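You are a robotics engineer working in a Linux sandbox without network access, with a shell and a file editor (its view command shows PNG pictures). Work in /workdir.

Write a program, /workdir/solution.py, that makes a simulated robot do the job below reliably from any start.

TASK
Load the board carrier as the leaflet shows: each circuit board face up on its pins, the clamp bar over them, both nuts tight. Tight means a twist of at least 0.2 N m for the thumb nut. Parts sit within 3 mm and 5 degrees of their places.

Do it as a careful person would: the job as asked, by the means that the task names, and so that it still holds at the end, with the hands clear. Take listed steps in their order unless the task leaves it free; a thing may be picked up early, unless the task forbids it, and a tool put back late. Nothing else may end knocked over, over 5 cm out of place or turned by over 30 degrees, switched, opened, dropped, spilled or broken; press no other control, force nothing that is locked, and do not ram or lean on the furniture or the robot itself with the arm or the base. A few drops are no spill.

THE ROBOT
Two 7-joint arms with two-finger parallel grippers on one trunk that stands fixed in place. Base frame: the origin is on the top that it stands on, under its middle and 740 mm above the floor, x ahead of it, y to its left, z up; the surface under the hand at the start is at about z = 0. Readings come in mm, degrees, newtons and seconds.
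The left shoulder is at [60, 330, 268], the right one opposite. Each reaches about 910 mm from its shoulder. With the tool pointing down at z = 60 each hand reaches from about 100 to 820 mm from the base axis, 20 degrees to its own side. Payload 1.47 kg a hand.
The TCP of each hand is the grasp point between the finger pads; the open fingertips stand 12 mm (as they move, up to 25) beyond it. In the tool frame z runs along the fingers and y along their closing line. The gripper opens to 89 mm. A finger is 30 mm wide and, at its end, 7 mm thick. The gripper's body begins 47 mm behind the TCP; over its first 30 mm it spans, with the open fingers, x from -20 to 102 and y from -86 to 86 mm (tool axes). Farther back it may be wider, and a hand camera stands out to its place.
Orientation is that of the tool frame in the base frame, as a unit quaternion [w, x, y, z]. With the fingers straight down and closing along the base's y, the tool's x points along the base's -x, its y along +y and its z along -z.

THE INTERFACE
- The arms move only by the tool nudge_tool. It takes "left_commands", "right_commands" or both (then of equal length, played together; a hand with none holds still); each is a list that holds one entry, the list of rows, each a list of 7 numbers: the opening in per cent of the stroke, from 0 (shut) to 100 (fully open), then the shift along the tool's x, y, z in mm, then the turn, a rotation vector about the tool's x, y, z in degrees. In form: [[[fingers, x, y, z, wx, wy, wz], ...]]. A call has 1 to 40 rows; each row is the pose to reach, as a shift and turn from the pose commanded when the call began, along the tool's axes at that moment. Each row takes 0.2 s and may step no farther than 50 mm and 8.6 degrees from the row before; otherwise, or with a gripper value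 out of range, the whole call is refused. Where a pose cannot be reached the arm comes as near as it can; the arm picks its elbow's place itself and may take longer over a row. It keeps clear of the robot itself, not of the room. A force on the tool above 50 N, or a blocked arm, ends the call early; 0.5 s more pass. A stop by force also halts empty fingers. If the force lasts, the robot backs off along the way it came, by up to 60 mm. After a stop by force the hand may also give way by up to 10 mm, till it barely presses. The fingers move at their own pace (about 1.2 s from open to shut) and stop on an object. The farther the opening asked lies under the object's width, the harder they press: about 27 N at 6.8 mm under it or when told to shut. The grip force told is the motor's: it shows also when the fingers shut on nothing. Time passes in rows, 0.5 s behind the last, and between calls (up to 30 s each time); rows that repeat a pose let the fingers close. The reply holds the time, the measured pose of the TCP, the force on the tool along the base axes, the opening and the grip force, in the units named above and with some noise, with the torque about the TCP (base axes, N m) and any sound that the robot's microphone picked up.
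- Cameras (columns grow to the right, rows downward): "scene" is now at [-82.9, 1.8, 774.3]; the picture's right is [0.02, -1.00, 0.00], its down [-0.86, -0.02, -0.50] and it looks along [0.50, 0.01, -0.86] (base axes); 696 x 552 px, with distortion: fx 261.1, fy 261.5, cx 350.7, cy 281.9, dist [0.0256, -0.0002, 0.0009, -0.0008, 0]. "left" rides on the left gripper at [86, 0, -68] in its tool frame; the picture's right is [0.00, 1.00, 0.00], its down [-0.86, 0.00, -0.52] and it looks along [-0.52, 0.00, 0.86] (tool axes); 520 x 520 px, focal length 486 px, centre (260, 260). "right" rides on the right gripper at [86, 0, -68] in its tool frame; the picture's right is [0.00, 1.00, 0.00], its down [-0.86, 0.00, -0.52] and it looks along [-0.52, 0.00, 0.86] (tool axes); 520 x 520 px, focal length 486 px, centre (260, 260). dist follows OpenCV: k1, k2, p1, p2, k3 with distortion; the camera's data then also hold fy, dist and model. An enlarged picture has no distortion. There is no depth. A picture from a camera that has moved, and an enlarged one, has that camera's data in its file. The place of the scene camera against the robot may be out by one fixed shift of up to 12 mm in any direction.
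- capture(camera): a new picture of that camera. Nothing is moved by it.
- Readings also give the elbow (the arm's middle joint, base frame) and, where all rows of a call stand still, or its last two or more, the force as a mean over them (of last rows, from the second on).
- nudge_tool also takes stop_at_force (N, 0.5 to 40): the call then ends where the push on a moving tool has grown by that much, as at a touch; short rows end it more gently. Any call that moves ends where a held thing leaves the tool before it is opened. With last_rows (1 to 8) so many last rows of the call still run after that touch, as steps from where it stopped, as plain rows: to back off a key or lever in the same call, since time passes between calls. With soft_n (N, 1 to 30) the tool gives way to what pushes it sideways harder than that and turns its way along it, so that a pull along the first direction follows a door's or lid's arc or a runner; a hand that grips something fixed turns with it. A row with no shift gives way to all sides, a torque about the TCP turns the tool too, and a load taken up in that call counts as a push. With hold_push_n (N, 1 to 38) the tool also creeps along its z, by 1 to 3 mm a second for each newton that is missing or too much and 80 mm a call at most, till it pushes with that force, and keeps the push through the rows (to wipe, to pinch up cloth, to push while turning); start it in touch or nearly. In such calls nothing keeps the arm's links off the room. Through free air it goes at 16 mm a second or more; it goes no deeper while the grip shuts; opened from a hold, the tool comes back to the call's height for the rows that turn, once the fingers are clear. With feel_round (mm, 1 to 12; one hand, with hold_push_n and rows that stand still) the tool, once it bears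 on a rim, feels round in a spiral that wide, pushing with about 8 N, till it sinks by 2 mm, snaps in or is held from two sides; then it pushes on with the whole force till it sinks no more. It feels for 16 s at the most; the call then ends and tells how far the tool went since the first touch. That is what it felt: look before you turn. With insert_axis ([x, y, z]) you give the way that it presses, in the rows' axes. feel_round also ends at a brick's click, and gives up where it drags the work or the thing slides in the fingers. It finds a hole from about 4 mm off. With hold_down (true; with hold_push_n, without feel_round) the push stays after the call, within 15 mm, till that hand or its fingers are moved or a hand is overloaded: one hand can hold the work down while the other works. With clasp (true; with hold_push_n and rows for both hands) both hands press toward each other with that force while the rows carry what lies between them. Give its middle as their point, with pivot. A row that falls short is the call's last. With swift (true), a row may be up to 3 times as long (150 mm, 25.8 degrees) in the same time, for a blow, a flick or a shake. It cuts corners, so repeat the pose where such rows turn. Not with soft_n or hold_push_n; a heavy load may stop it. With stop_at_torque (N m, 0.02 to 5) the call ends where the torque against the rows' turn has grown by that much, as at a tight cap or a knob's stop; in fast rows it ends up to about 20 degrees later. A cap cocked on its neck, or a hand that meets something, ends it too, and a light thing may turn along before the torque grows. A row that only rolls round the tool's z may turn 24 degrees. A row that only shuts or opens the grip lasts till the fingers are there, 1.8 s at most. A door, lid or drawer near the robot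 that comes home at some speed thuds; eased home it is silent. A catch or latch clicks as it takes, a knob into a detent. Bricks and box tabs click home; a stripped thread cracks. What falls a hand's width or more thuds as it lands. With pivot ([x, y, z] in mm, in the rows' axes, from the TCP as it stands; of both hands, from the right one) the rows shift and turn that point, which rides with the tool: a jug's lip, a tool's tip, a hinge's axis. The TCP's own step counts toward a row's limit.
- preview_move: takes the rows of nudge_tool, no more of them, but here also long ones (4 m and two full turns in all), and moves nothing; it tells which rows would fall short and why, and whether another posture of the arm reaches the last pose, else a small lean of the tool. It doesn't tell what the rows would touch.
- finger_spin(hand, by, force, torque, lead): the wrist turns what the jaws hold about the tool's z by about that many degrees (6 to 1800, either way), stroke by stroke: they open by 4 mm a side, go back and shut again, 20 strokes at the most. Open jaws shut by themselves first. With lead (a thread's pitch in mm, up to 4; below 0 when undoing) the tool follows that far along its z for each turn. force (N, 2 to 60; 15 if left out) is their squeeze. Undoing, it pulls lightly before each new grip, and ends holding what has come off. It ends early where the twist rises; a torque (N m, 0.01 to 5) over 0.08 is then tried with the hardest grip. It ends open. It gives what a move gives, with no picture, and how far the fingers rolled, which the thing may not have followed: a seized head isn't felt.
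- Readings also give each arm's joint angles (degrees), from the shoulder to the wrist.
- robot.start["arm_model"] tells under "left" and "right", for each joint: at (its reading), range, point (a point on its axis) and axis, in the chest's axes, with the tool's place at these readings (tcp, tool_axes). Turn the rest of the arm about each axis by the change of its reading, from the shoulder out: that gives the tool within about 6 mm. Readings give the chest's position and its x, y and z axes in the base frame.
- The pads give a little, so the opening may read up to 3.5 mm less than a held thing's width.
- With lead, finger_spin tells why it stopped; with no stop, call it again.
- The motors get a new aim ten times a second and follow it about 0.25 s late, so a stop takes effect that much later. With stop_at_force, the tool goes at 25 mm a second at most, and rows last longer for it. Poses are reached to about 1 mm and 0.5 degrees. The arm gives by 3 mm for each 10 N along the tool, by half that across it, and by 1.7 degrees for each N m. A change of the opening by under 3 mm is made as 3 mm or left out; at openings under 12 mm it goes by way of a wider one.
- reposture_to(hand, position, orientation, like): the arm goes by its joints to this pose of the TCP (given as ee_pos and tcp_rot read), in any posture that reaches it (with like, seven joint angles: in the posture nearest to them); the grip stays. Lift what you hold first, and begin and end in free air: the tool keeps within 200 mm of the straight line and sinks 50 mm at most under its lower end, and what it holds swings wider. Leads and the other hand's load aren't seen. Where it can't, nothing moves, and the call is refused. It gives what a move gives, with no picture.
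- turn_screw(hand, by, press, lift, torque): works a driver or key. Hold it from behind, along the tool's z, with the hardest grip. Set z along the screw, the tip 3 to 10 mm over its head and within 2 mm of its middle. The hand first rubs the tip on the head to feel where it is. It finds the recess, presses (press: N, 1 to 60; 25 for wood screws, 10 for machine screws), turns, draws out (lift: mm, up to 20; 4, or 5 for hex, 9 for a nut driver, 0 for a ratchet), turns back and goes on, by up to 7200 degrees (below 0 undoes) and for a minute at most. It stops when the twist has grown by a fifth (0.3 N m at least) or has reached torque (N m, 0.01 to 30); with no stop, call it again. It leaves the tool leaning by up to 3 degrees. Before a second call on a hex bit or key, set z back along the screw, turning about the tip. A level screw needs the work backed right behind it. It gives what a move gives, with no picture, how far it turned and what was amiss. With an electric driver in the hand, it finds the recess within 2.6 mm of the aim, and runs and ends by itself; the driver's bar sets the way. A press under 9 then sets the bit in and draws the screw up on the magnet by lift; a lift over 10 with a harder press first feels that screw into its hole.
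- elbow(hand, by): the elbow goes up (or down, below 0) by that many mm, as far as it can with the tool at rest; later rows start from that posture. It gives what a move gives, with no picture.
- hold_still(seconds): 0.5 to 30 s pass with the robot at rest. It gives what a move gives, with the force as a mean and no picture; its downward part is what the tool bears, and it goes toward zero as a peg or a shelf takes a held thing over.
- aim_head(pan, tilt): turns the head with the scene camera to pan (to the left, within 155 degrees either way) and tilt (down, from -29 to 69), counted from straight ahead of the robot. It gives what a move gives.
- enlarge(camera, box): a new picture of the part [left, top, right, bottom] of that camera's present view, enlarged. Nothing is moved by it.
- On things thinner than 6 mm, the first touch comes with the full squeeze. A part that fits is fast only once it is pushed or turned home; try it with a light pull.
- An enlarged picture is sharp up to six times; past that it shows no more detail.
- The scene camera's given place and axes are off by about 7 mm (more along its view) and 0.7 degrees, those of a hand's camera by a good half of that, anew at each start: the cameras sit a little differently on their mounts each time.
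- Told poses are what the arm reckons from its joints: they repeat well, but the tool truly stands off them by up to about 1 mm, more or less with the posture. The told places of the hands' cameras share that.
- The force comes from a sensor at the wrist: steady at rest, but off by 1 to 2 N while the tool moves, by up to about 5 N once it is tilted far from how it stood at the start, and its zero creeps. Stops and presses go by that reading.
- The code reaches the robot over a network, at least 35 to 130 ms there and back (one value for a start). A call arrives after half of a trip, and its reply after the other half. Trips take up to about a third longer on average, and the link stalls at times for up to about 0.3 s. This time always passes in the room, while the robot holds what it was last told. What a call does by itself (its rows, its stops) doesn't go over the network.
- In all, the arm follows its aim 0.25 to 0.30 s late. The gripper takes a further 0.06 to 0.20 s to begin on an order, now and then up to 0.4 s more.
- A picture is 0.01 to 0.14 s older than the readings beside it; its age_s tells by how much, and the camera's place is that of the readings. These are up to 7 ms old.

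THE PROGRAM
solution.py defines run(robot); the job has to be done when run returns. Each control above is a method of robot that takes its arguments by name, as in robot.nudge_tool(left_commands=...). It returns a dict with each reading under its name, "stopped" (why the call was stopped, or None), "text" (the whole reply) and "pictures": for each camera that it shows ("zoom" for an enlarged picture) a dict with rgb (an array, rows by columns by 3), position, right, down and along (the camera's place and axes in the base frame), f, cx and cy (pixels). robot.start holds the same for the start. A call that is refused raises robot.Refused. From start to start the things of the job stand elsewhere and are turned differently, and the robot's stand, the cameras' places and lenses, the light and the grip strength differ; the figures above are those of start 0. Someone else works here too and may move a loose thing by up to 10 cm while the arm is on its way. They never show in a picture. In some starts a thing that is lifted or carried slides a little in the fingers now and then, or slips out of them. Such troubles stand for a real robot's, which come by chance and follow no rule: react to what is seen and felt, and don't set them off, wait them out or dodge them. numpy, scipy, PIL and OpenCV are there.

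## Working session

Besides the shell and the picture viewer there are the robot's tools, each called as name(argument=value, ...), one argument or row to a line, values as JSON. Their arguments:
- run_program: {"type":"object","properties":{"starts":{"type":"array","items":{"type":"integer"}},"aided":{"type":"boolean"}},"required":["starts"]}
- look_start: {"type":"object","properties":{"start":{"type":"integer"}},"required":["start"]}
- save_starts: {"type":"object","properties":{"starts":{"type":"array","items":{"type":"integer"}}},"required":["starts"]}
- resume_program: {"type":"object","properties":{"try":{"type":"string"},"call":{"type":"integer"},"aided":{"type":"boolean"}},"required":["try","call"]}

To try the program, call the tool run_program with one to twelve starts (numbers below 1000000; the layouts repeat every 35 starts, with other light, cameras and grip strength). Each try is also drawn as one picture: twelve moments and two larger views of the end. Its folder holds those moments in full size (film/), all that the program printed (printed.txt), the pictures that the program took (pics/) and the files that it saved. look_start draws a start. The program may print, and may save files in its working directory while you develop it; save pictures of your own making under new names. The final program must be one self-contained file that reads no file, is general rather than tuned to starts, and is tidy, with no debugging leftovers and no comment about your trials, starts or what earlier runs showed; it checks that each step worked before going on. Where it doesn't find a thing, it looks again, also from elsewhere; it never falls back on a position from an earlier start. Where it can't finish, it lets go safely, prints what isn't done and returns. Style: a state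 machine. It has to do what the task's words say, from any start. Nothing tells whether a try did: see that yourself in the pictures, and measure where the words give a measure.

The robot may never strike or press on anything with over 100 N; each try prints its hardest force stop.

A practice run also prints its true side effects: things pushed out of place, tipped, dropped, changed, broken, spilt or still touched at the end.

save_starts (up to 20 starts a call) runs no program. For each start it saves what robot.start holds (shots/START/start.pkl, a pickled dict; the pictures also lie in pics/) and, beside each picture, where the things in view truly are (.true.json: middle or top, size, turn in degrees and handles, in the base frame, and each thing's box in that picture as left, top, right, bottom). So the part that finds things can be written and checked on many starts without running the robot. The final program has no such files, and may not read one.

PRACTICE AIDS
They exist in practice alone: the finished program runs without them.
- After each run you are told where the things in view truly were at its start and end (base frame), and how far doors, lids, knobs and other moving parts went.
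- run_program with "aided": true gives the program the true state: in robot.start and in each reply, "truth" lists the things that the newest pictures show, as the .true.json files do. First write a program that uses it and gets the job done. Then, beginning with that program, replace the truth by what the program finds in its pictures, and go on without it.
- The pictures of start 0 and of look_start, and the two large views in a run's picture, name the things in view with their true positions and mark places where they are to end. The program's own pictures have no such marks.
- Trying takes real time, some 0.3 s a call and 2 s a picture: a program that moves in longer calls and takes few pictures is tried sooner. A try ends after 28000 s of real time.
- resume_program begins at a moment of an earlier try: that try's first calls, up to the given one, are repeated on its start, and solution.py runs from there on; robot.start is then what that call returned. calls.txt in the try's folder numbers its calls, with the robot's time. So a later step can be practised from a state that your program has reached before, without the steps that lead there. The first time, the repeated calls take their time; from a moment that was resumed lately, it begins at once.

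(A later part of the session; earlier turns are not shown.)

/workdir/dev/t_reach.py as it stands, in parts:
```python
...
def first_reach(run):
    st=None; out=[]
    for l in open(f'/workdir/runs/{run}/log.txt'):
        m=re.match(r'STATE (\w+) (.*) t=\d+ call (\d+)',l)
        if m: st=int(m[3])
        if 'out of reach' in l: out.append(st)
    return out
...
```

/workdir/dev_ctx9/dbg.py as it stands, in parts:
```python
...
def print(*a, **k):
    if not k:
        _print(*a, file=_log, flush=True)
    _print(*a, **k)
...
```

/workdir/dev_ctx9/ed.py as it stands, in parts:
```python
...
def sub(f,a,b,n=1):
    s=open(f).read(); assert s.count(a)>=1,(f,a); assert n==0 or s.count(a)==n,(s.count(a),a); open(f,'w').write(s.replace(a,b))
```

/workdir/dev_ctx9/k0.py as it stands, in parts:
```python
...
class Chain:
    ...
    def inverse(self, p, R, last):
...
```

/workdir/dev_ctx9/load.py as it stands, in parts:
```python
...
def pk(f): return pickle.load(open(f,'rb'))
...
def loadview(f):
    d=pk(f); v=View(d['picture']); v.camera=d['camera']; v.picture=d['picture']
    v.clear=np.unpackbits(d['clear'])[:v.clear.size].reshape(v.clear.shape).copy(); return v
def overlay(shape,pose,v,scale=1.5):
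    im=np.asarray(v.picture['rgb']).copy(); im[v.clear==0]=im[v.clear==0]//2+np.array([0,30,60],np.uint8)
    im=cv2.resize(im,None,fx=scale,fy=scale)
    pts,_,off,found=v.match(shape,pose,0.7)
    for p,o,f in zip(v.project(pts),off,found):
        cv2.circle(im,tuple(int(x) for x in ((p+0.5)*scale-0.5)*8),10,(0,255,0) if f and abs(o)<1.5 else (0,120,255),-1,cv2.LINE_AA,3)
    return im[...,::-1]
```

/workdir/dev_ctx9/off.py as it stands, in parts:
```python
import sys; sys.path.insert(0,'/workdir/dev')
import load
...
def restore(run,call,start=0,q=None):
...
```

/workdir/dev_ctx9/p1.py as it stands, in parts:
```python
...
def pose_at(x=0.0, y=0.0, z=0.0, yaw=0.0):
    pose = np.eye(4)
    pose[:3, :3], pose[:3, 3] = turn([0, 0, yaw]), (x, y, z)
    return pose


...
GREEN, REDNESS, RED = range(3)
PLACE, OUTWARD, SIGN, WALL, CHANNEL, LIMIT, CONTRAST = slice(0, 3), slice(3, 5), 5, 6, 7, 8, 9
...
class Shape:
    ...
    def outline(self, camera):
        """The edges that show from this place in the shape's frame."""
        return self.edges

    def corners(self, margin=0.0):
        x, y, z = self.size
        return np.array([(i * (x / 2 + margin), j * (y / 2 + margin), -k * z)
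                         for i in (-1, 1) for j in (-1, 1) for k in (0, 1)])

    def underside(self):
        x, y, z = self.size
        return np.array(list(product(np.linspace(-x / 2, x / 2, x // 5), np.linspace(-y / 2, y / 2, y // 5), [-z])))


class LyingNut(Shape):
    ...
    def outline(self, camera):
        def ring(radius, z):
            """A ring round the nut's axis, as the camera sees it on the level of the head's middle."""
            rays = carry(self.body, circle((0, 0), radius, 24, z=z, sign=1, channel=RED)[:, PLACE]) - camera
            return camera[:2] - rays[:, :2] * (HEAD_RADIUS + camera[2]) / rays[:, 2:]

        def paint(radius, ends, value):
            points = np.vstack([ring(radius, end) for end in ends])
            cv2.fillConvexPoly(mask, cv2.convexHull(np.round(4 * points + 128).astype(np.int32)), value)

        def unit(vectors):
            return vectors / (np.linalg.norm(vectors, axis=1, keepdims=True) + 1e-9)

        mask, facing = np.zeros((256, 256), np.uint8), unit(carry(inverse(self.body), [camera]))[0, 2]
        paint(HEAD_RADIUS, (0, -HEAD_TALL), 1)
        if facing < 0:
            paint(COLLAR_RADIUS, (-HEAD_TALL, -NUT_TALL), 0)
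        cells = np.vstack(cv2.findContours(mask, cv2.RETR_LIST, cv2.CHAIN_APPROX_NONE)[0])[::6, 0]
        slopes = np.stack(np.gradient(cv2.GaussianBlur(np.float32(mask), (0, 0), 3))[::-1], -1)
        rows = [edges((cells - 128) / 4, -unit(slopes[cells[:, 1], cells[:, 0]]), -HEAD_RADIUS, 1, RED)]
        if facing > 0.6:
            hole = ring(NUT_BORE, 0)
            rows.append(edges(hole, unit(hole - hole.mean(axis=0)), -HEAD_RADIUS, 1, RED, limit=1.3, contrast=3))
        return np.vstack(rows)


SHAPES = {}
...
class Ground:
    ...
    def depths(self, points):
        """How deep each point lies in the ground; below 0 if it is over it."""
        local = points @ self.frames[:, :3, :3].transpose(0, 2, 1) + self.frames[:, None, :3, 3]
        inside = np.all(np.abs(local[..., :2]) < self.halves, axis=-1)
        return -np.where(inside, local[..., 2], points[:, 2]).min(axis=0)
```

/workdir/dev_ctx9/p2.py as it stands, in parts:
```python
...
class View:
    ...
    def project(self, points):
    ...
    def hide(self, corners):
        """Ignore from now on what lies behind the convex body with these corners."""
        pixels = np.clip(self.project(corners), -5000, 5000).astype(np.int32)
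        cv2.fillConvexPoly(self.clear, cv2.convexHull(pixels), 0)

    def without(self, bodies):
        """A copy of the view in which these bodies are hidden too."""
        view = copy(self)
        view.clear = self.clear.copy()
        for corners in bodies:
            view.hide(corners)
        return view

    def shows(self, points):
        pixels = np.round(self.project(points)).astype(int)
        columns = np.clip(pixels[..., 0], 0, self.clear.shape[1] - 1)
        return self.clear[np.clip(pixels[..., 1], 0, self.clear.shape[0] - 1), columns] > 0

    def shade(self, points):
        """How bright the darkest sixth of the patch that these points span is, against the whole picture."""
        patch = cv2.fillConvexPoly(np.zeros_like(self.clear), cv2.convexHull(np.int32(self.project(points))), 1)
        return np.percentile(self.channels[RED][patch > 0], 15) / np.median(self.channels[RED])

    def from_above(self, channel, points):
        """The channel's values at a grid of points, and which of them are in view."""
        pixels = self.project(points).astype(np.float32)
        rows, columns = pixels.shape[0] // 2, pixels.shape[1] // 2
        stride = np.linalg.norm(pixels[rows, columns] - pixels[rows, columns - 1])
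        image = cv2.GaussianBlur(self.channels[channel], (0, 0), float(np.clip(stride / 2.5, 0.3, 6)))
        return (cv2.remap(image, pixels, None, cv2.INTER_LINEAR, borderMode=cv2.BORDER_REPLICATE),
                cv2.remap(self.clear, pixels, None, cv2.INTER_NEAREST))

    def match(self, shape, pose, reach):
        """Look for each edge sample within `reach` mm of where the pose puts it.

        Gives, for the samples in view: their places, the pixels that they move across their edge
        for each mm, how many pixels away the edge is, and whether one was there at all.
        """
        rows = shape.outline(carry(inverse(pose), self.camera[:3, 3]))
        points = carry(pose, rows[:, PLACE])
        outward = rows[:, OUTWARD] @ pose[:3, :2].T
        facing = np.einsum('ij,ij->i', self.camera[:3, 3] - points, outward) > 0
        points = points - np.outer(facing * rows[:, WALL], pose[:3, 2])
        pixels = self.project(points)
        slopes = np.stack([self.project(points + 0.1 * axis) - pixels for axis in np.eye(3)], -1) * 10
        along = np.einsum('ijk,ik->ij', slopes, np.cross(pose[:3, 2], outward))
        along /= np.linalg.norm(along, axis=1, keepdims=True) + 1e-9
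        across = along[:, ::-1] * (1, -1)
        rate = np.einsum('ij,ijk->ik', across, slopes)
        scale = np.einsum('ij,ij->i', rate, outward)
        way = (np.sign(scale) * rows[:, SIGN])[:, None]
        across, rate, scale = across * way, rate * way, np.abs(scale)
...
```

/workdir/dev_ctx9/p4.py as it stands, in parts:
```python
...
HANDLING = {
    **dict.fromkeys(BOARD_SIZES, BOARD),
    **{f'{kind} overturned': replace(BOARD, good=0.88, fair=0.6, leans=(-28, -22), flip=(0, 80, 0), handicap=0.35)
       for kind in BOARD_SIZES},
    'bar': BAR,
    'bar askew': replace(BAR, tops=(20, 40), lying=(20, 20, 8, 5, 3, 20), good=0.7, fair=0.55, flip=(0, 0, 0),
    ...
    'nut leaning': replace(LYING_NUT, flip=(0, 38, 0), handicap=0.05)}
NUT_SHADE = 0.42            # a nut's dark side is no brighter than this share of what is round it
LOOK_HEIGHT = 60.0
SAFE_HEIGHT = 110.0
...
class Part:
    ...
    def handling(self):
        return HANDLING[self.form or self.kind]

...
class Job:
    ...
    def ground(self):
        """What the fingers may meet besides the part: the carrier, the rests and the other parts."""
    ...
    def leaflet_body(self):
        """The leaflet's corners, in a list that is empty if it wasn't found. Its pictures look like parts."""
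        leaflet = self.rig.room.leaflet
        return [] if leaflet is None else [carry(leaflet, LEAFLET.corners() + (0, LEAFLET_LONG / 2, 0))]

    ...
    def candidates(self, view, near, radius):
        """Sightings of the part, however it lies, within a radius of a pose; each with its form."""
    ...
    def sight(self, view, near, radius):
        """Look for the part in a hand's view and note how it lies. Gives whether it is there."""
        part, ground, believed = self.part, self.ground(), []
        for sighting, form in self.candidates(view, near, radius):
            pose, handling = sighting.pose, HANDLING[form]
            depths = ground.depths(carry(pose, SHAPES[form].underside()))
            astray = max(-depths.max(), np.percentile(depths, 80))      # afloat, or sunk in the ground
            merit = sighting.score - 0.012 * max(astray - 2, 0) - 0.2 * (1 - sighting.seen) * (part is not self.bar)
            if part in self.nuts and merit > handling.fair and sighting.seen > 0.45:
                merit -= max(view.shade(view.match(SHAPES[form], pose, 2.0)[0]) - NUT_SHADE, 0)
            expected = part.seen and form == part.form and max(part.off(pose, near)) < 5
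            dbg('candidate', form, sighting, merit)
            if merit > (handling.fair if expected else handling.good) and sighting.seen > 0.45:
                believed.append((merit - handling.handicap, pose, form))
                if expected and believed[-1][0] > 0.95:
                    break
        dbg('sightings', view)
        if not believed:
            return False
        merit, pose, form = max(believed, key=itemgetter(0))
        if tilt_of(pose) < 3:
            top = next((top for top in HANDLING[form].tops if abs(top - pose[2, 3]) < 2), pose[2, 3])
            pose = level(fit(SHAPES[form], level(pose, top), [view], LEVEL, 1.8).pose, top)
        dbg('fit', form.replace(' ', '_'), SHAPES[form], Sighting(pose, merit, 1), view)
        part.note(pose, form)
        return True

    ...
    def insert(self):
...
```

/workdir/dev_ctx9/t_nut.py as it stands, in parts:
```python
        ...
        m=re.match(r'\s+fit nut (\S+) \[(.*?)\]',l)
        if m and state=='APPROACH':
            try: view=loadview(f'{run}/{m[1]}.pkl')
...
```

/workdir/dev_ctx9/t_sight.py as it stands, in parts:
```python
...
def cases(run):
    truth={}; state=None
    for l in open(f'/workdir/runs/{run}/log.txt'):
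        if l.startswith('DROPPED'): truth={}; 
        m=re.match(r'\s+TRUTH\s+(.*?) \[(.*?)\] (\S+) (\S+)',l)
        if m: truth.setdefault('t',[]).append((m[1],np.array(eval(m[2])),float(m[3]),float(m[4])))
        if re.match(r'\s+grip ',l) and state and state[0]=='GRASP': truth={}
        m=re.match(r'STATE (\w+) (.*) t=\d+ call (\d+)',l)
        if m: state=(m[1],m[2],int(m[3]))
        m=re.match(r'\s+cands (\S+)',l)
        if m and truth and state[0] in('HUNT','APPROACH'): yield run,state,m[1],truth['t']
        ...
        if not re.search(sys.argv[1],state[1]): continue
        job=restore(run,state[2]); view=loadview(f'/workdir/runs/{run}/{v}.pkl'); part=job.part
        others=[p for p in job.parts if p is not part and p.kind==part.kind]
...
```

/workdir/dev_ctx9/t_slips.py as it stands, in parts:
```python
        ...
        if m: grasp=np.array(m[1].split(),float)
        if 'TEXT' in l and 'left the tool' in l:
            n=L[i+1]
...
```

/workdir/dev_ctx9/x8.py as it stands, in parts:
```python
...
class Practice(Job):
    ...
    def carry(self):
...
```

View /workdir/m0.png

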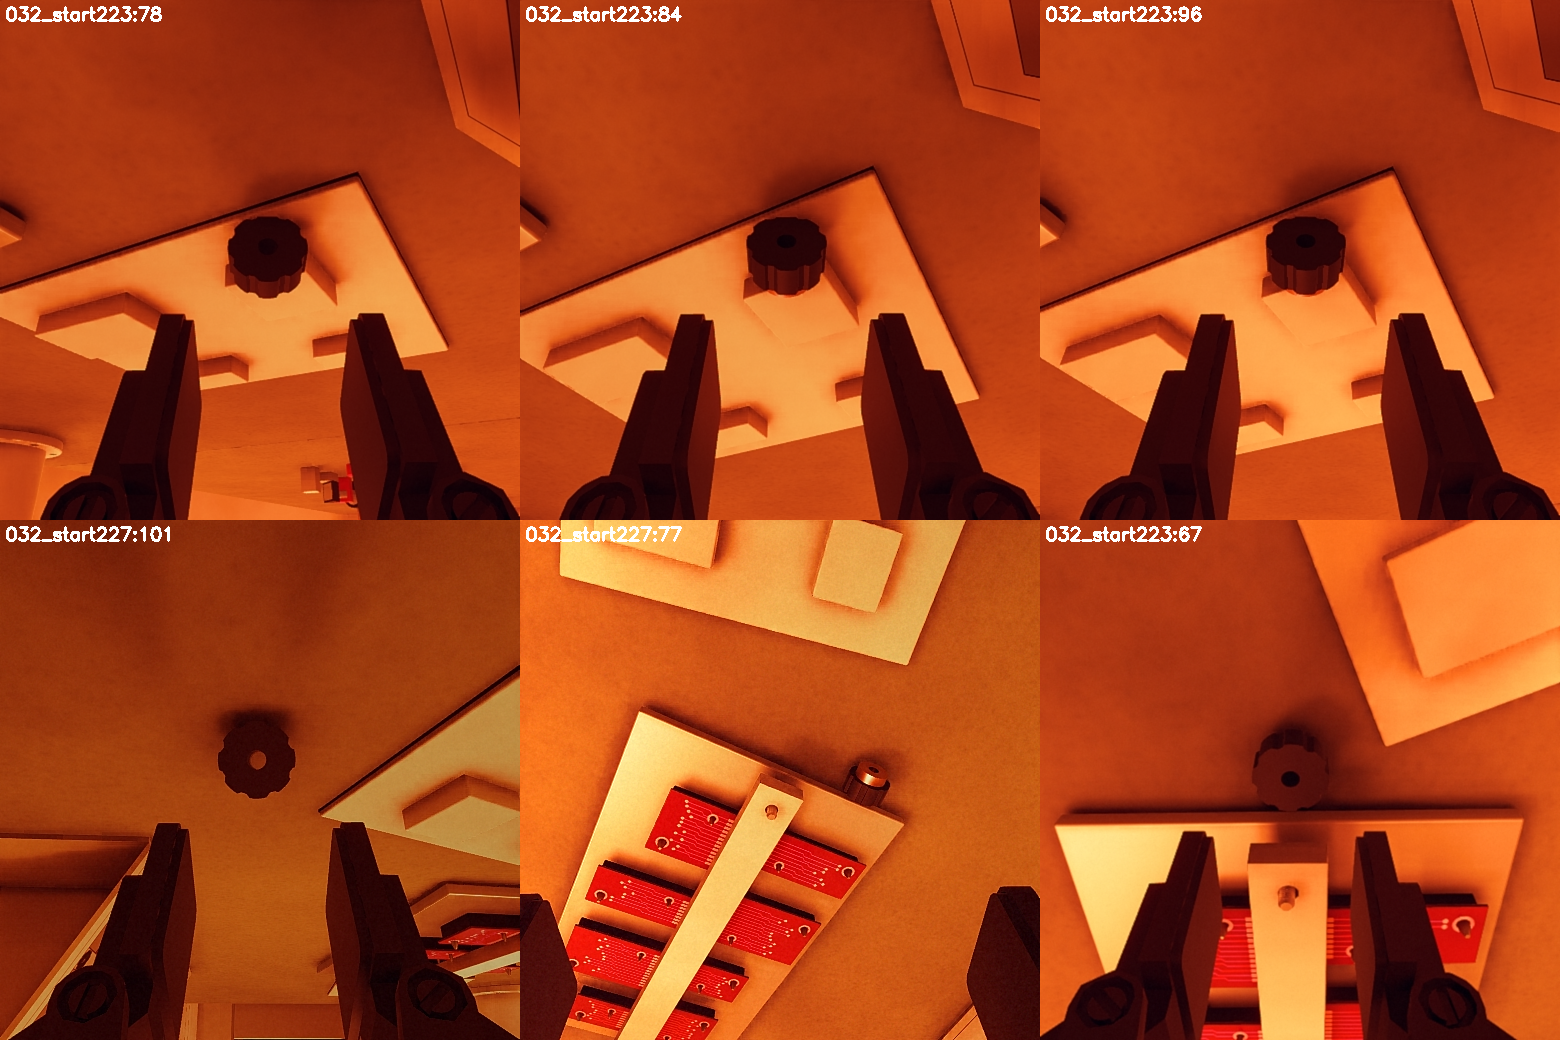

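```bash
cd /workdir; ls runs | awk -F_ '{print $1}' | uniq -c | tail -12; for r in runs/02[5-9]* runs/03*; do n=$(grep -c "TRUTH.*thumb nut" $r/log.txt 2>/dev/null); [ "$n" != "0" ] && echo -n "$r:$n "; done; echo; grep -n "TRUTH" runs/029*/log.txt | head -5; grep -c "cands" runs/029*/log.txt runs/032*/log.txt
```

```text
      1 021
      6 022
      4 023
     12 024
      1 025
      1 026
      1 027
      4 028
      4 029
     12 030
      1 031
     12 032
runs/028_start19:6 runs/028_start3:6 runs/029_start12:5 runs/029_start19:8 runs/029_start23:8 runs/029_start3:8 runs/032_start213:4 runs/032_start222:4 runs/032_start223:4 runs/032_start224:4 runs/032_start227:4 runs/032_start229:4 runs/032_start234:2 runs/032_start237:2 runs/032_start239:4 runs/032_start240:4 
runs/029_start12/log.txt:59:   TRUTH  large circuit board [349.0, -197.0, 12.0] -122.0 25 [1.0, 23.0]
runs/029_start12/log.txt:60:   TRUTH  large circuit board [302.0, 311.0, 16.0] 76.0 0 [15.0, 17.0]
runs/029_start12/log.txt:127:   TRUTH  large circuit board [393.0, 68.0, 22.0] -91.0 0 [21.0, 23.0]
runs/029_start12/log.txt:128:   TRUTH  large circuit board [309.0, 26.0, 22.0] 89.0 26 [10.0, 33.0]
runs/029_start12/log.txt:227:   TRUTH  small circuit board [332.0, 206.0, 7.0] -150.0 13 [0.0, 15.0]
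runs/029_start12/log.txt:125
runs/029_start19/log.txt:66
runs/029_start23/log.txt:106
runs/029_start3/log.txt:87
runs/032_start213/log.txt:26
runs/032_start222/log.txt:22
runs/032_start223/log.txt:49
runs/032_start224/log.txt:20
runs/032_start227/log.txt:50
runs/032_start229/log.txt:45
runs/032_start233/log.txt:39
runs/032_start234/log.txt:51
runs/032_start237/log.txt:58
runs/032_start238/log.txt:63
runs/032_start239/log.txt:29
runs/032_start240/log.txt:38
```

```bash
cd /workdir; cat > dev/t_nutset.py <<'E'
"""cache all nut candidates in the views that followed practice drops (and normal ones)"""
import sys,re; sys.path.insert(0,'/workdir/dev')
from off import *
def cases(run):
    truth=None; state=None; fresh=False
    for l in open(f'/workdir/runs/{run}/log.txt'):
        if l.startswith('DROPPED') or 'left the tool' in l: truth=None
        m=re.match(r'\s+TRUTH\s+(.*?) \[(.*?)\] (\S+) (\S+)',l)
        if m and 'nut' in m[1]: truth=(truth or [])+[(np.array(eval(m[2])),float(m[3]),float(m[4]))]
        if re.match(r'\s+grip ',l) and state and state[0]=='GRASP': truth=None
        m=re.match(r'STATE (\w+) (.*) t=\d+ call (\d+)',l)
        if m: state=(m[1],m[2],int(m[3]))
        m=re.match(r'\s+cands (\S+)',l)
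        if m and state[0] in('HUNT','APPROACH') and 'nut' in state[1]: yield state,m[1],truth
os.makedirs('/workdir/nutset',exist_ok=True)
for run in sys.argv[1:]:
    out=[]; counts={}
    for state,v,T in cases(run):
        key=(state[0],state[1],str(T)); counts[key]=counts.get(key,0)+1
        if counts[key]>7: continue
        try: job=restore(run,state[2])
        except Exception as e: print(run,state,repr(e)); continue
        view=loadview(f'/workdir/runs/{run}/{v}.pkl'); part=job.part
        if state[0]=='APPROACH': near,radius=part.place,25
        else:
            c=view.camera; p=c[:3,3]-c[:3,2]*c[2,3]/c[2,2]; near,radius=pose_at(*p),150
        g=job.ground(); cs=[]
        for s,form in job.candidates(view,near,radius):
            if s.seen>0.45 and s.score>0.3:
                d=g.depths(carry(s.pose,SHAPES[form].underside()))
                cs.append((form,s.pose,s.score,s.seen,max(-d.max(),np.percentile(d,80))))
        out.append(dict(run=run,view=v,state=state,truth=T,cands=cs,near=near))
    pickle.dump(out,open(f'/workdir/nutset/{run}.pkl','wb')); print(run,len(out),flush=True)
E
export OMP_NUM_THREADS=1 OPENBLAS_NUM_THREADS=1
(python dev/t_nutset.py $(cd runs; ls -d 029* 031* 032_start21* 032_start222 032_start223) > ns1.txt 2>&1 &) ; timeout 560 python dev/t_nutset.py $(cd runs; ls -d 032_start224 032_start227 032_start229 032_start23[479] 032_start240 030*) > ns2.txt 2>&1; cat ns1.txt ns2.txt
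```

```text
029_start12 22
029_start19 33
029_start23 22
029_start3 25
031_start166 12
032_start213 14
032_start222 9
032_start223 17
030_start142 4
030_start145 5
030_start147 5
030_start148 4
030_start150 7
030_start155 0
030_start158 4
030_start160 4
030_start162 5
030_start166 12
030_start171 4
030_start174 4
032_start224 10
032_start227 28
032_start229 16
032_start234 10
032_start237 10
032_start239 17
032_start240 23
```

```bash
cd /workdir; cat > dev/t_nutfeat.py <<'E'
import sys,re; sys.path.insert(0,'/workdir/dev')
from off import *
def steps(view,shape,pose,d):
    rows = shape.outline(carry(inverse(pose), view.camera[:3, 3]))
    points = carry(pose, rows[:, PLACE]); outward = rows[:, OUTWARD] @ pose[:3, :2].T
    facing = np.einsum('ij,ij->i', view.camera[:3, 3] - points, outward) > 0
    points = points - np.outer(facing * rows[:, WALL], pose[:3, 2])
    use=view.shows(points)&(rows[:,LIMIT]>5)&(rows[:,SIGN]>0)&(np.linalg.norm(rows[:,:2],axis=1)>5 if shape.period==0 else True)
    f=lambda k: map_coordinates(view.channels[RED], view.project(points[use]+k*outward[use]).T[::-1], order=1, mode='nearest')
    return f(-d),f(d)
out=[]
for f in sorted(glob.glob('/workdir/nutset/*.pkl')):
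    for c in pk(f):
        view=loadview(f"/workdir/runs/{c['run']}/{c['view']}.pkl")
        for i in (0,): 
          rows=[]
          for form,pose,score,seen,astray in c['cands']:
            shape=SHAPES[form]
            a,b=steps(view,shape,pose,2.0); r=(a+5)/(b+5)
            _,_,off,found=view.match(shape,pose,1.3)
            sh=view.shade(view.match(shape,pose,2.0)[0]) if len(r)>3 else 1
            mid=carry(pose,(0,0,-shape.size[2]/2))
            dist=min(np.linalg.norm(mid[:2]-t[0][:2]) for t in c['truth']) if c['truth'] else -1
            rows.append(dict(form=form,pose=pose,mid=mid,score=score,seen=seen,astray=astray,r=r,slack=found.mean() if len(found) else 0,shade=sh,dist=dist))
        out.append(dict(c,cands=rows))
pickle.dump(out,open('/workdir/nutfeat.pkl','wb'))
E
python dev/t_nutfeat.py; cat > dev/t_nuteval.py <<'E'
import sys; sys.path.insert(0,'/workdir/dev')
from off import *
D=pk('/workdir/nutfeat.pkl')
def base(x): return -0.012*max(x['astray']-2,0)-0.2*(1-x['seen'])-HANDLING[x['form']].handicap
def dark(x,t): return np.mean(x['r']<t) if len(x['r']) else 0
M={'old':lambda x:x['score']-max(x['shade']-.42,0),
   'd75':lambda x:dark(x,.75),'d65':lambda x:dark(x,.65),'d55':lambda x:dark(x,.55),
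   'mix75':lambda x:(x['score']+dark(x,.75))/2,'mix65':lambda x:(x['score']+dark(x,.65))/2,'mix80':lambda x:(x['score']+dark(x,.8))/2,
   'smix75':lambda x:(x['slack']+dark(x,.75))/2,'mix75sh':lambda x:(x['score']+dark(x,.75))/2-max(x['shade']-.5,0)}
for name,m in M.items():
    T,F=[],[]
    for c in D:
        if not c['truth'] or not c['cands']: continue
        t=[m(x)+base(x) for x in c['cands'] if x['dist']<5]; f=[m(x)+base(x) for x in c['cands'] if x['dist']>25]
        if t: T.append(max(t))
        if f: F.append(max(f))
    print(name,len(T),len(F),'true low',np.sort(T)[:14],'\n        false high',np.sort(F)[::-1][:14])
E
python dev/t_nuteval.py
```

```text
old 107 135 true low [0.37 0.39 0.39 0.47 0.47 0.49 0.49 0.53 0.59 0.6  0.62 0.62 0.63 0.64] 
        false high [0.68 0.67 0.65 0.65 0.64 0.64 0.63 0.62 0.61 0.61 0.6  0.6  0.59 0.59]
d75 107 135 true low [0.37 0.45 0.49 0.59 0.6  0.63 0.65 0.67 0.67 0.67 0.68 0.69 0.69 0.69] 
        false high [0.72 0.71 0.7  0.68 0.66 0.66 0.66 0.65 0.65 0.64 0.63 0.62 0.62 0.61]
d65 107 135 true low [0.16 0.28 0.35 0.5  0.56 0.58 0.59 0.6  0.62 0.62 0.62 0.66 0.66 0.67] 
        false high [0.63 0.6  0.6  0.6  0.59 0.58 0.57 0.57 0.56 0.56 0.53 0.52 0.51 0.49]
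d55 107 135 true low [0.08 0.12 0.2  0.33 0.33 0.42 0.42 0.42 0.46 0.46 0.47 0.49 0.5  0.52] 
        false high [0.6  0.58 0.57 0.57 0.55 0.55 0.53 0.53 0.48 0.44 0.42 0.41 0.41 0.39]
mix75 107 135 true low [0.43 0.46 0.51 0.57 0.58 0.58 0.62 0.63 0.66 0.66 0.66 0.67 0.67 0.67] 
        false high [0.69 0.64 0.6  0.6  0.6  0.59 0.59 0.59 0.58 0.58 0.58 0.57 0.57 0.57]
mix65 107 135 true low [0.32 0.38 0.49 0.49 0.52 0.57 0.6  0.61 0.62 0.63 0.64 0.65 0.66 0.66] 
        false high [0.58 0.57 0.56 0.56 0.55 0.55 0.54 0.53 0.53 0.52 0.5  0.5  0.5  0.48]
mix80 107 135 true low [0.5  0.51 0.51 0.58 0.6  0.61 0.62 0.63 0.66 0.67 0.67 0.67 0.68 0.68] 
        false high [0.7  0.66 0.66 0.63 0.62 0.61 0.61 0.61 0.61 0.59 0.59 0.58 0.58 0.58]
smix75 107 135 true low [0.47 0.48 0.56 0.61 0.64 0.64 0.67 0.67 0.68 0.68 0.7  0.7  0.71 0.71] 
        false high [0.73 0.67 0.65 0.64 0.63 0.63 0.63 0.62 0.62 0.62 0.61 0.61 0.61 0.61]
mix75sh 107 135 true low [0.43 0.46 0.51 0.57 0.58 0.58 0.62 0.63 0.66 0.66 0.66 0.67 0.67 0.67] 
        false high [0.69 0.64 0.6  0.6  0.6  0.59 0.59 0.58 0.58 0.57 0.57 0.57 0.57 0.56]
```

```bash
cd /workdir; cat >> dev/t_nuteval.py <<'E'
m=M['mix75']; ims=[]; L=[]
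for c in D:
    if not c['truth'] or not c['cands']: continue
    t=[x for x in c['cands'] if x['dist']<5]; f=[x for x in c['cands'] if x['dist']>25]
    if t: x=max(t,key=lambda x:m(x)+base(x)); L.append((m(x)+base(x),'T',c,x))
    if f: x=max(f,key=lambda x:m(x)+base(x)); L.append((-m(x)-base(x),'F',c,x))
for v,k,c,x in sorted([l for l in L if l[1]=='T'],key=lambda l:l[0])[:12]+sorted([l for l in L if l[1]=='F'],key=lambda l:l[0])[:6]:
    view=loadview(f"/workdir/runs/{c['run']}/{c['view']}.pkl")
    im=overlay(SHAPES[x['form']],x['pose'],view,2); u=(view.project(x['mid'])*2).astype(int)
    im=np.pad(im,((130,130),(130,130),(0,0)))[u[1]:u[1]+260,u[0]:u[0]+260].copy()
    cv2.putText(im,f"{k} {abs(v):.2f} {x['form'][4:]} s{x['score']:.2f} d{dark(x,.75):.2f}",(2,14),0,0.42,(255,255,255),1)
    cv2.putText(im,f"{c['run'][4:]} {c['view'][:4]} a{x['astray']:.0f} seen{x['seen']:.2f}",(2,252),0,0.42,(255,255,255),1)
    ims.append(im)
cv2.imwrite('/workdir/m0.png',np.vstack([np.hstack(ims[i:i+6]) for i in range(0,18,6)]))
E
python dev/t_nuteval.py >/dev/null
```

```text
(no output)
```

View /workdir/m0.png

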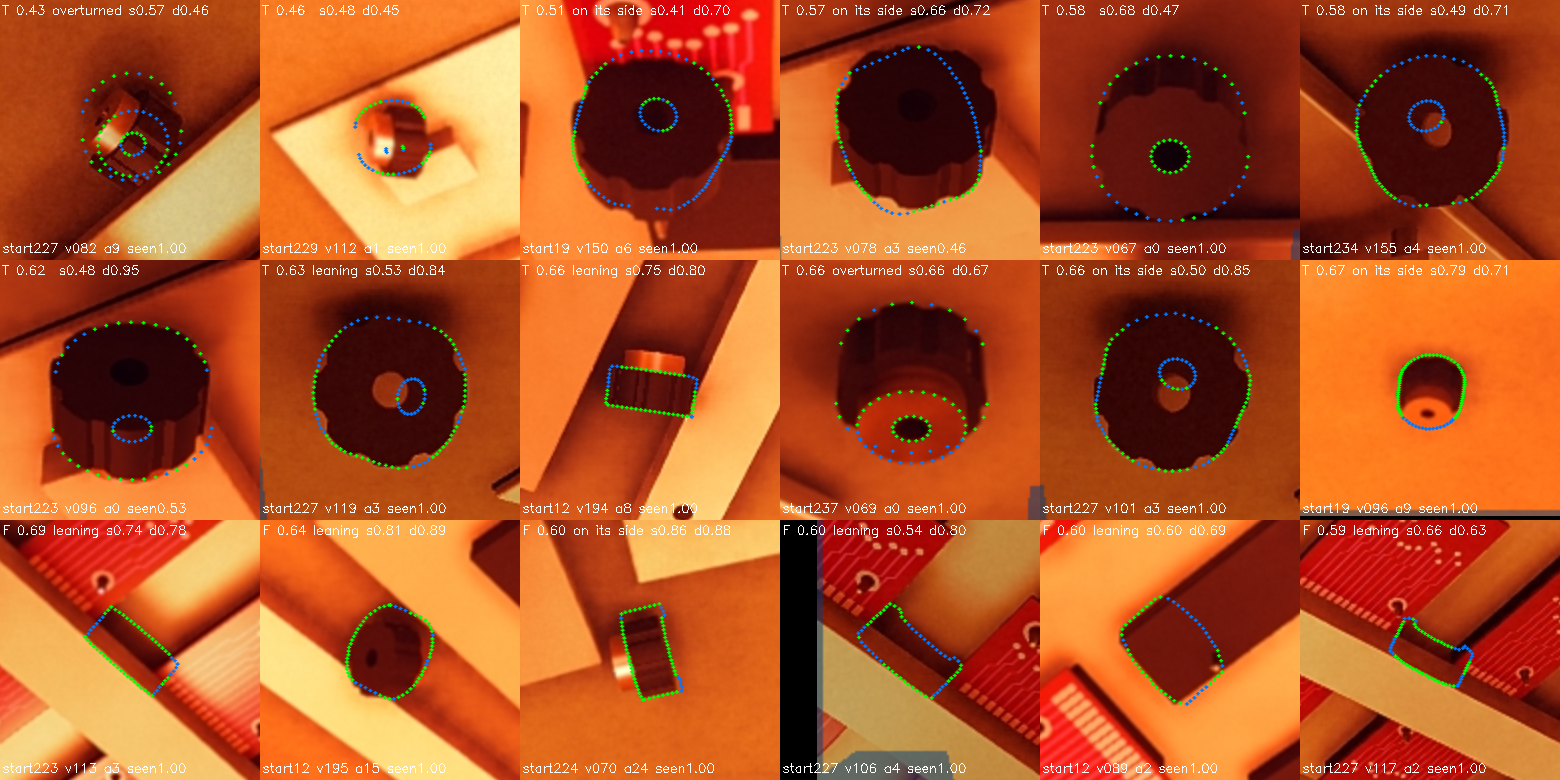

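```bash
cd /workdir; cat > /tmp/e.py <<'E'
import sys; sys.path.insert(0,'/workdir/dev')
from off import *
D=[c for c in pk('/workdir/nutset/032_start223.pkl') if c['view'].startswith('v078')][0]
job=restore(D['run'],D['state'][2]); v=loadview(f"/workdir/runs/{D['run']}/{D['view']}.pkl")
b=job.leaflet_body(); print(carry(inverse(v.camera),b[0])); w=v.without(b); print(v.clear.mean(),w.clear.mean())
print(w.shows(np.array([[495,-114,17.],[485,-114,17.],[505,-114,17.]])))
E
python /tmp/e.py; cat dev/ed.py
```

```text
[[-142.3  -236.26 -182.46]
 [-142.3  -236.26 -182.46]
 [ -19.43  -38.35 -379.33]
 [ -19.43  -38.35 -379.33]
 [  64.24  -50.9   132.79]
 [  64.24  -50.9   132.79]
 [ 187.11  147.01  -64.08]
 [ 187.11  147.01  -64.08]]
0.7498261834319526 0.3358912721893491
[False  True False]
p1,p2,p3,p4=('/workdir/dev/p%d.py'%i for i in (1,2,3,4))
def sub(f,a,b,n=1):
    s=open(f).read(); assert s.count(a)>=1,(f,a); assert n==0 or s.count(a)==n,(s.count(a),a); open(f,'w').write(s.replace(a,b))
```

```bash
cd /workdir; cat > /tmp/e.py <<'E'
import sys; sys.path.insert(0,'/workdir/dev')
from ed import *
sub(p2,'''        pixels = np.clip(self.project(corners), -5000, 5000).astype(np.int32)
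        cv2.fillConvexPoly(self.clear, cv2.convexHull(pixels), 0)
''','''        points = np.linspace(corners[:, None], corners[None], 30).reshape(-1, 3)
        ahead = points[carry(inverse(self.camera), points)[:, 2] > 10]
        if len(ahead):
            cv2.fillConvexPoly(self.clear, cv2.convexHull(np.int32(self.project(ahead))), 0)
''')
sub(p2,'''    def match(self, shape, pose, reach):''','''    def trace(self, shape, pose):
        """The shape's edge samples as they show from here: their rows, places and outward directions."""
        rows = shape.outline(carry(inverse(pose), self.camera[:3, 3]))
        points = carry(pose, rows[:, PLACE])
        outward = rows[:, OUTWARD] @ pose[:3, :2].T
        facing = np.einsum('ij,ij->i', self.camera[:3, 3] - points, outward) > 0
        return rows, points - np.outer(facing * rows[:, WALL], pose[:3, 2]), outward

    def contrast(self, shape, pose):
        """The share of the shape's wide edges whose dark side is clearly darker than their bright one."""
        rows, points, outward = self.trace(shape, pose)
        use = self.shows(points) & (rows[:, LIMIT] > 5)
        sides = [self.project(points + step * rows[:, [SIGN]] * outward)[use] for step in (-2, 2)]
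        dark, bright = (map_coordinates(self.channels[RED], side.T[::-1], order=1, mode='nearest') for side in sides)
        return np.sum(dark < 0.77 * bright) / max(len(dark), 1)

    def match(self, shape, pose, reach):''')
sub(p2,'''        rows = shape.outline(carry(inverse(pose), self.camera[:3, 3]))
        points = carry(pose, rows[:, PLACE])
        outward = rows[:, OUTWARD] @ pose[:3, :2].T
        facing = np.einsum('ij,ij->i', self.camera[:3, 3] - points, outward) > 0
        points = points - np.outer(facing * rows[:, WALL], pose[:3, 2])
        pixels''','''        rows, points, outward = self.trace(shape, pose)
        pixels''')
s=open(p2).read(); i=s.index('    def shade('); j=s.index('    def from_above'); open(p2,'w').write(s[:i]+s[j:])
sub(p1,'        if facing > 0.6:\n','        if 0.6 < facing < 0.93:     # seen straight through, the hole is bright\n')
sub(p4,'''            merit = sighting.score - 0.012 * max(astray - 2, 0) - 0.2 * (1 - sighting.seen) * (part is not self.bar)
            if part in self.nuts and merit > handling.fair and sighting.seen > 0.45:
                merit -= max(view.shade(view.match(SHAPES[form], pose, 2.0)[0]) - NUT_SHADE, 0)
''','''            merit = (sighting.score + view.contrast(SHAPES[form], pose)) / 2 if part in self.nuts else sighting.score
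            merit -= 0.012 * max(astray - 2, 0) + 0.2 * (1 - sighting.seen) * (part is not self.bar)
''')
sub(p4,"NUT_SHADE = 0.42            # a nut's dark side is no brighter than this share of what is round it\n","")
E
python /tmp/e.py
python - <<'E'
s=open('/workdir/dev/t_nutset.py').read()
s=s.replace("max(-d.max(),np.percentile(d,80))))","max(-d.max(),np.percentile(d,80)),view.contrast(SHAPES[form],s.pose)))")
open('/workdir/dev/t_nutset.py','w').write(s)
E
cat > dev/t_nuteval.py <<'E'
import sys; sys.path.insert(0,'/workdir/dev')
from off import *
D=[c for f in sorted(glob.glob('/workdir/nutset/*.pkl')) for c in pk(f)]
def merit(x): return (x[2]+x[5])/2-0.012*max(x[4]-2,0)-0.2*(1-x[3])
def rank(x): return merit(x)-HANDLING[x[0]].handicap
def mid(x): return carry(x[1],(0,0,-SHAPES[x[0]].size[2]/2))
L=[]
for c in D:
    if not c['cands']: continue
    best=max(c['cands'],key=rank)
    if c['truth']:
        dist=lambda x:min(np.linalg.norm(mid(x)[:2]-t[0][:2]) for t in c['truth'])
        t=[x for x in c['cands'] if dist(x)<5]; f=[x for x in c['cands'] if dist(x)>25]
        view=None
        if t: L.append((merit(max(t,key=rank)),'T',c,max(t,key=rank)))
        if f: L.append((-merit(max(f,key=merit)),'F',c,max(f,key=merit)))
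    elif c['state'][0]=='APPROACH': L.append((merit(best),'N',c,best))
ims=[]
for kind,n in (('T',12),('N',6),('F',6)):
  S=sorted([l for l in L if l[1]==kind],key=lambda l:l[0]); print(kind,len(S),np.abs([l[0] for l in S[:25]]))
  for v,k,c,x in S[:n]:
    view=loadview(f"/workdir/runs/{c['run']}/{c['view']}.pkl")
    im=overlay(SHAPES[x[0]],x[1],view,2); u=np.clip((view.project(mid(x))*2).astype(int),0,1039)
    im=np.pad(im,((130,130),(130,130),(0,0)))[u[1]:u[1]+260,u[0]:u[0]+260].copy()
    cv2.putText(im,f"{k} {abs(v):.2f} {x[0][4:]} s{x[2]:.2f} d{x[5]:.2f}",(2,14),0,0.42,(255,255,255),1)
    cv2.putText(im,f"{c['run'][4:]} {c['view'][:4]} {c['state'][0][0]} a{x[4]:.0f} seen{x[3]:.2f}",(2,252),0,0.42,(255,255,255),1)
    ims.append(im)
cv2.imwrite('/workdir/m0.png',np.vstack([np.hstack(ims[i:i+6]) for i in range(0,24,6)]))
E
cat > dev/nutset.sh <<'E'
export OMP_NUM_THREADS=1 OPENBLAS_NUM_THREADS=1
python dev/t_nutset.py $(cd runs; ls -d 029* 031* 032_start21* 032_start222 032_start223) > ns1.txt 2>&1 &
python dev/t_nutset.py $(cd runs; ls -d 032_start224 032_start227 032_start229 032_start23[479] 032_start240 030*) > ns2.txt 2>&1; wait
python dev/t_nuteval.py
E
time bash dev/nutset.sh
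```

```text
T 111 [0.46 0.48 0.57 0.59 0.65 0.66 0.67 0.67 0.68 0.69 0.71 0.72 0.72 0.73 0.73 0.74 0.74 0.76 0.76 0.77 0.78 0.79 0.8  0.8  0.8 ]
N 122 [0.44 0.44 0.46 0.47 0.65 0.65 0.66 0.74 0.74 0.77 0.79 0.79 0.8  0.82 0.82 0.83 0.84 0.85 0.85 0.85 0.86 0.87 0.87 0.87 0.88]
F 139 [0.74 0.71 0.67 0.65 0.65 0.65 0.64 0.63 0.63 0.62 0.62 0.62 0.61 0.61 0.6  0.59 0.58 0.58 0.58 0.57 0.56 0.56 0.55 0.55 0.55]
real	5m43.726s
user	11m6.965s
sys	0m0.744s
```

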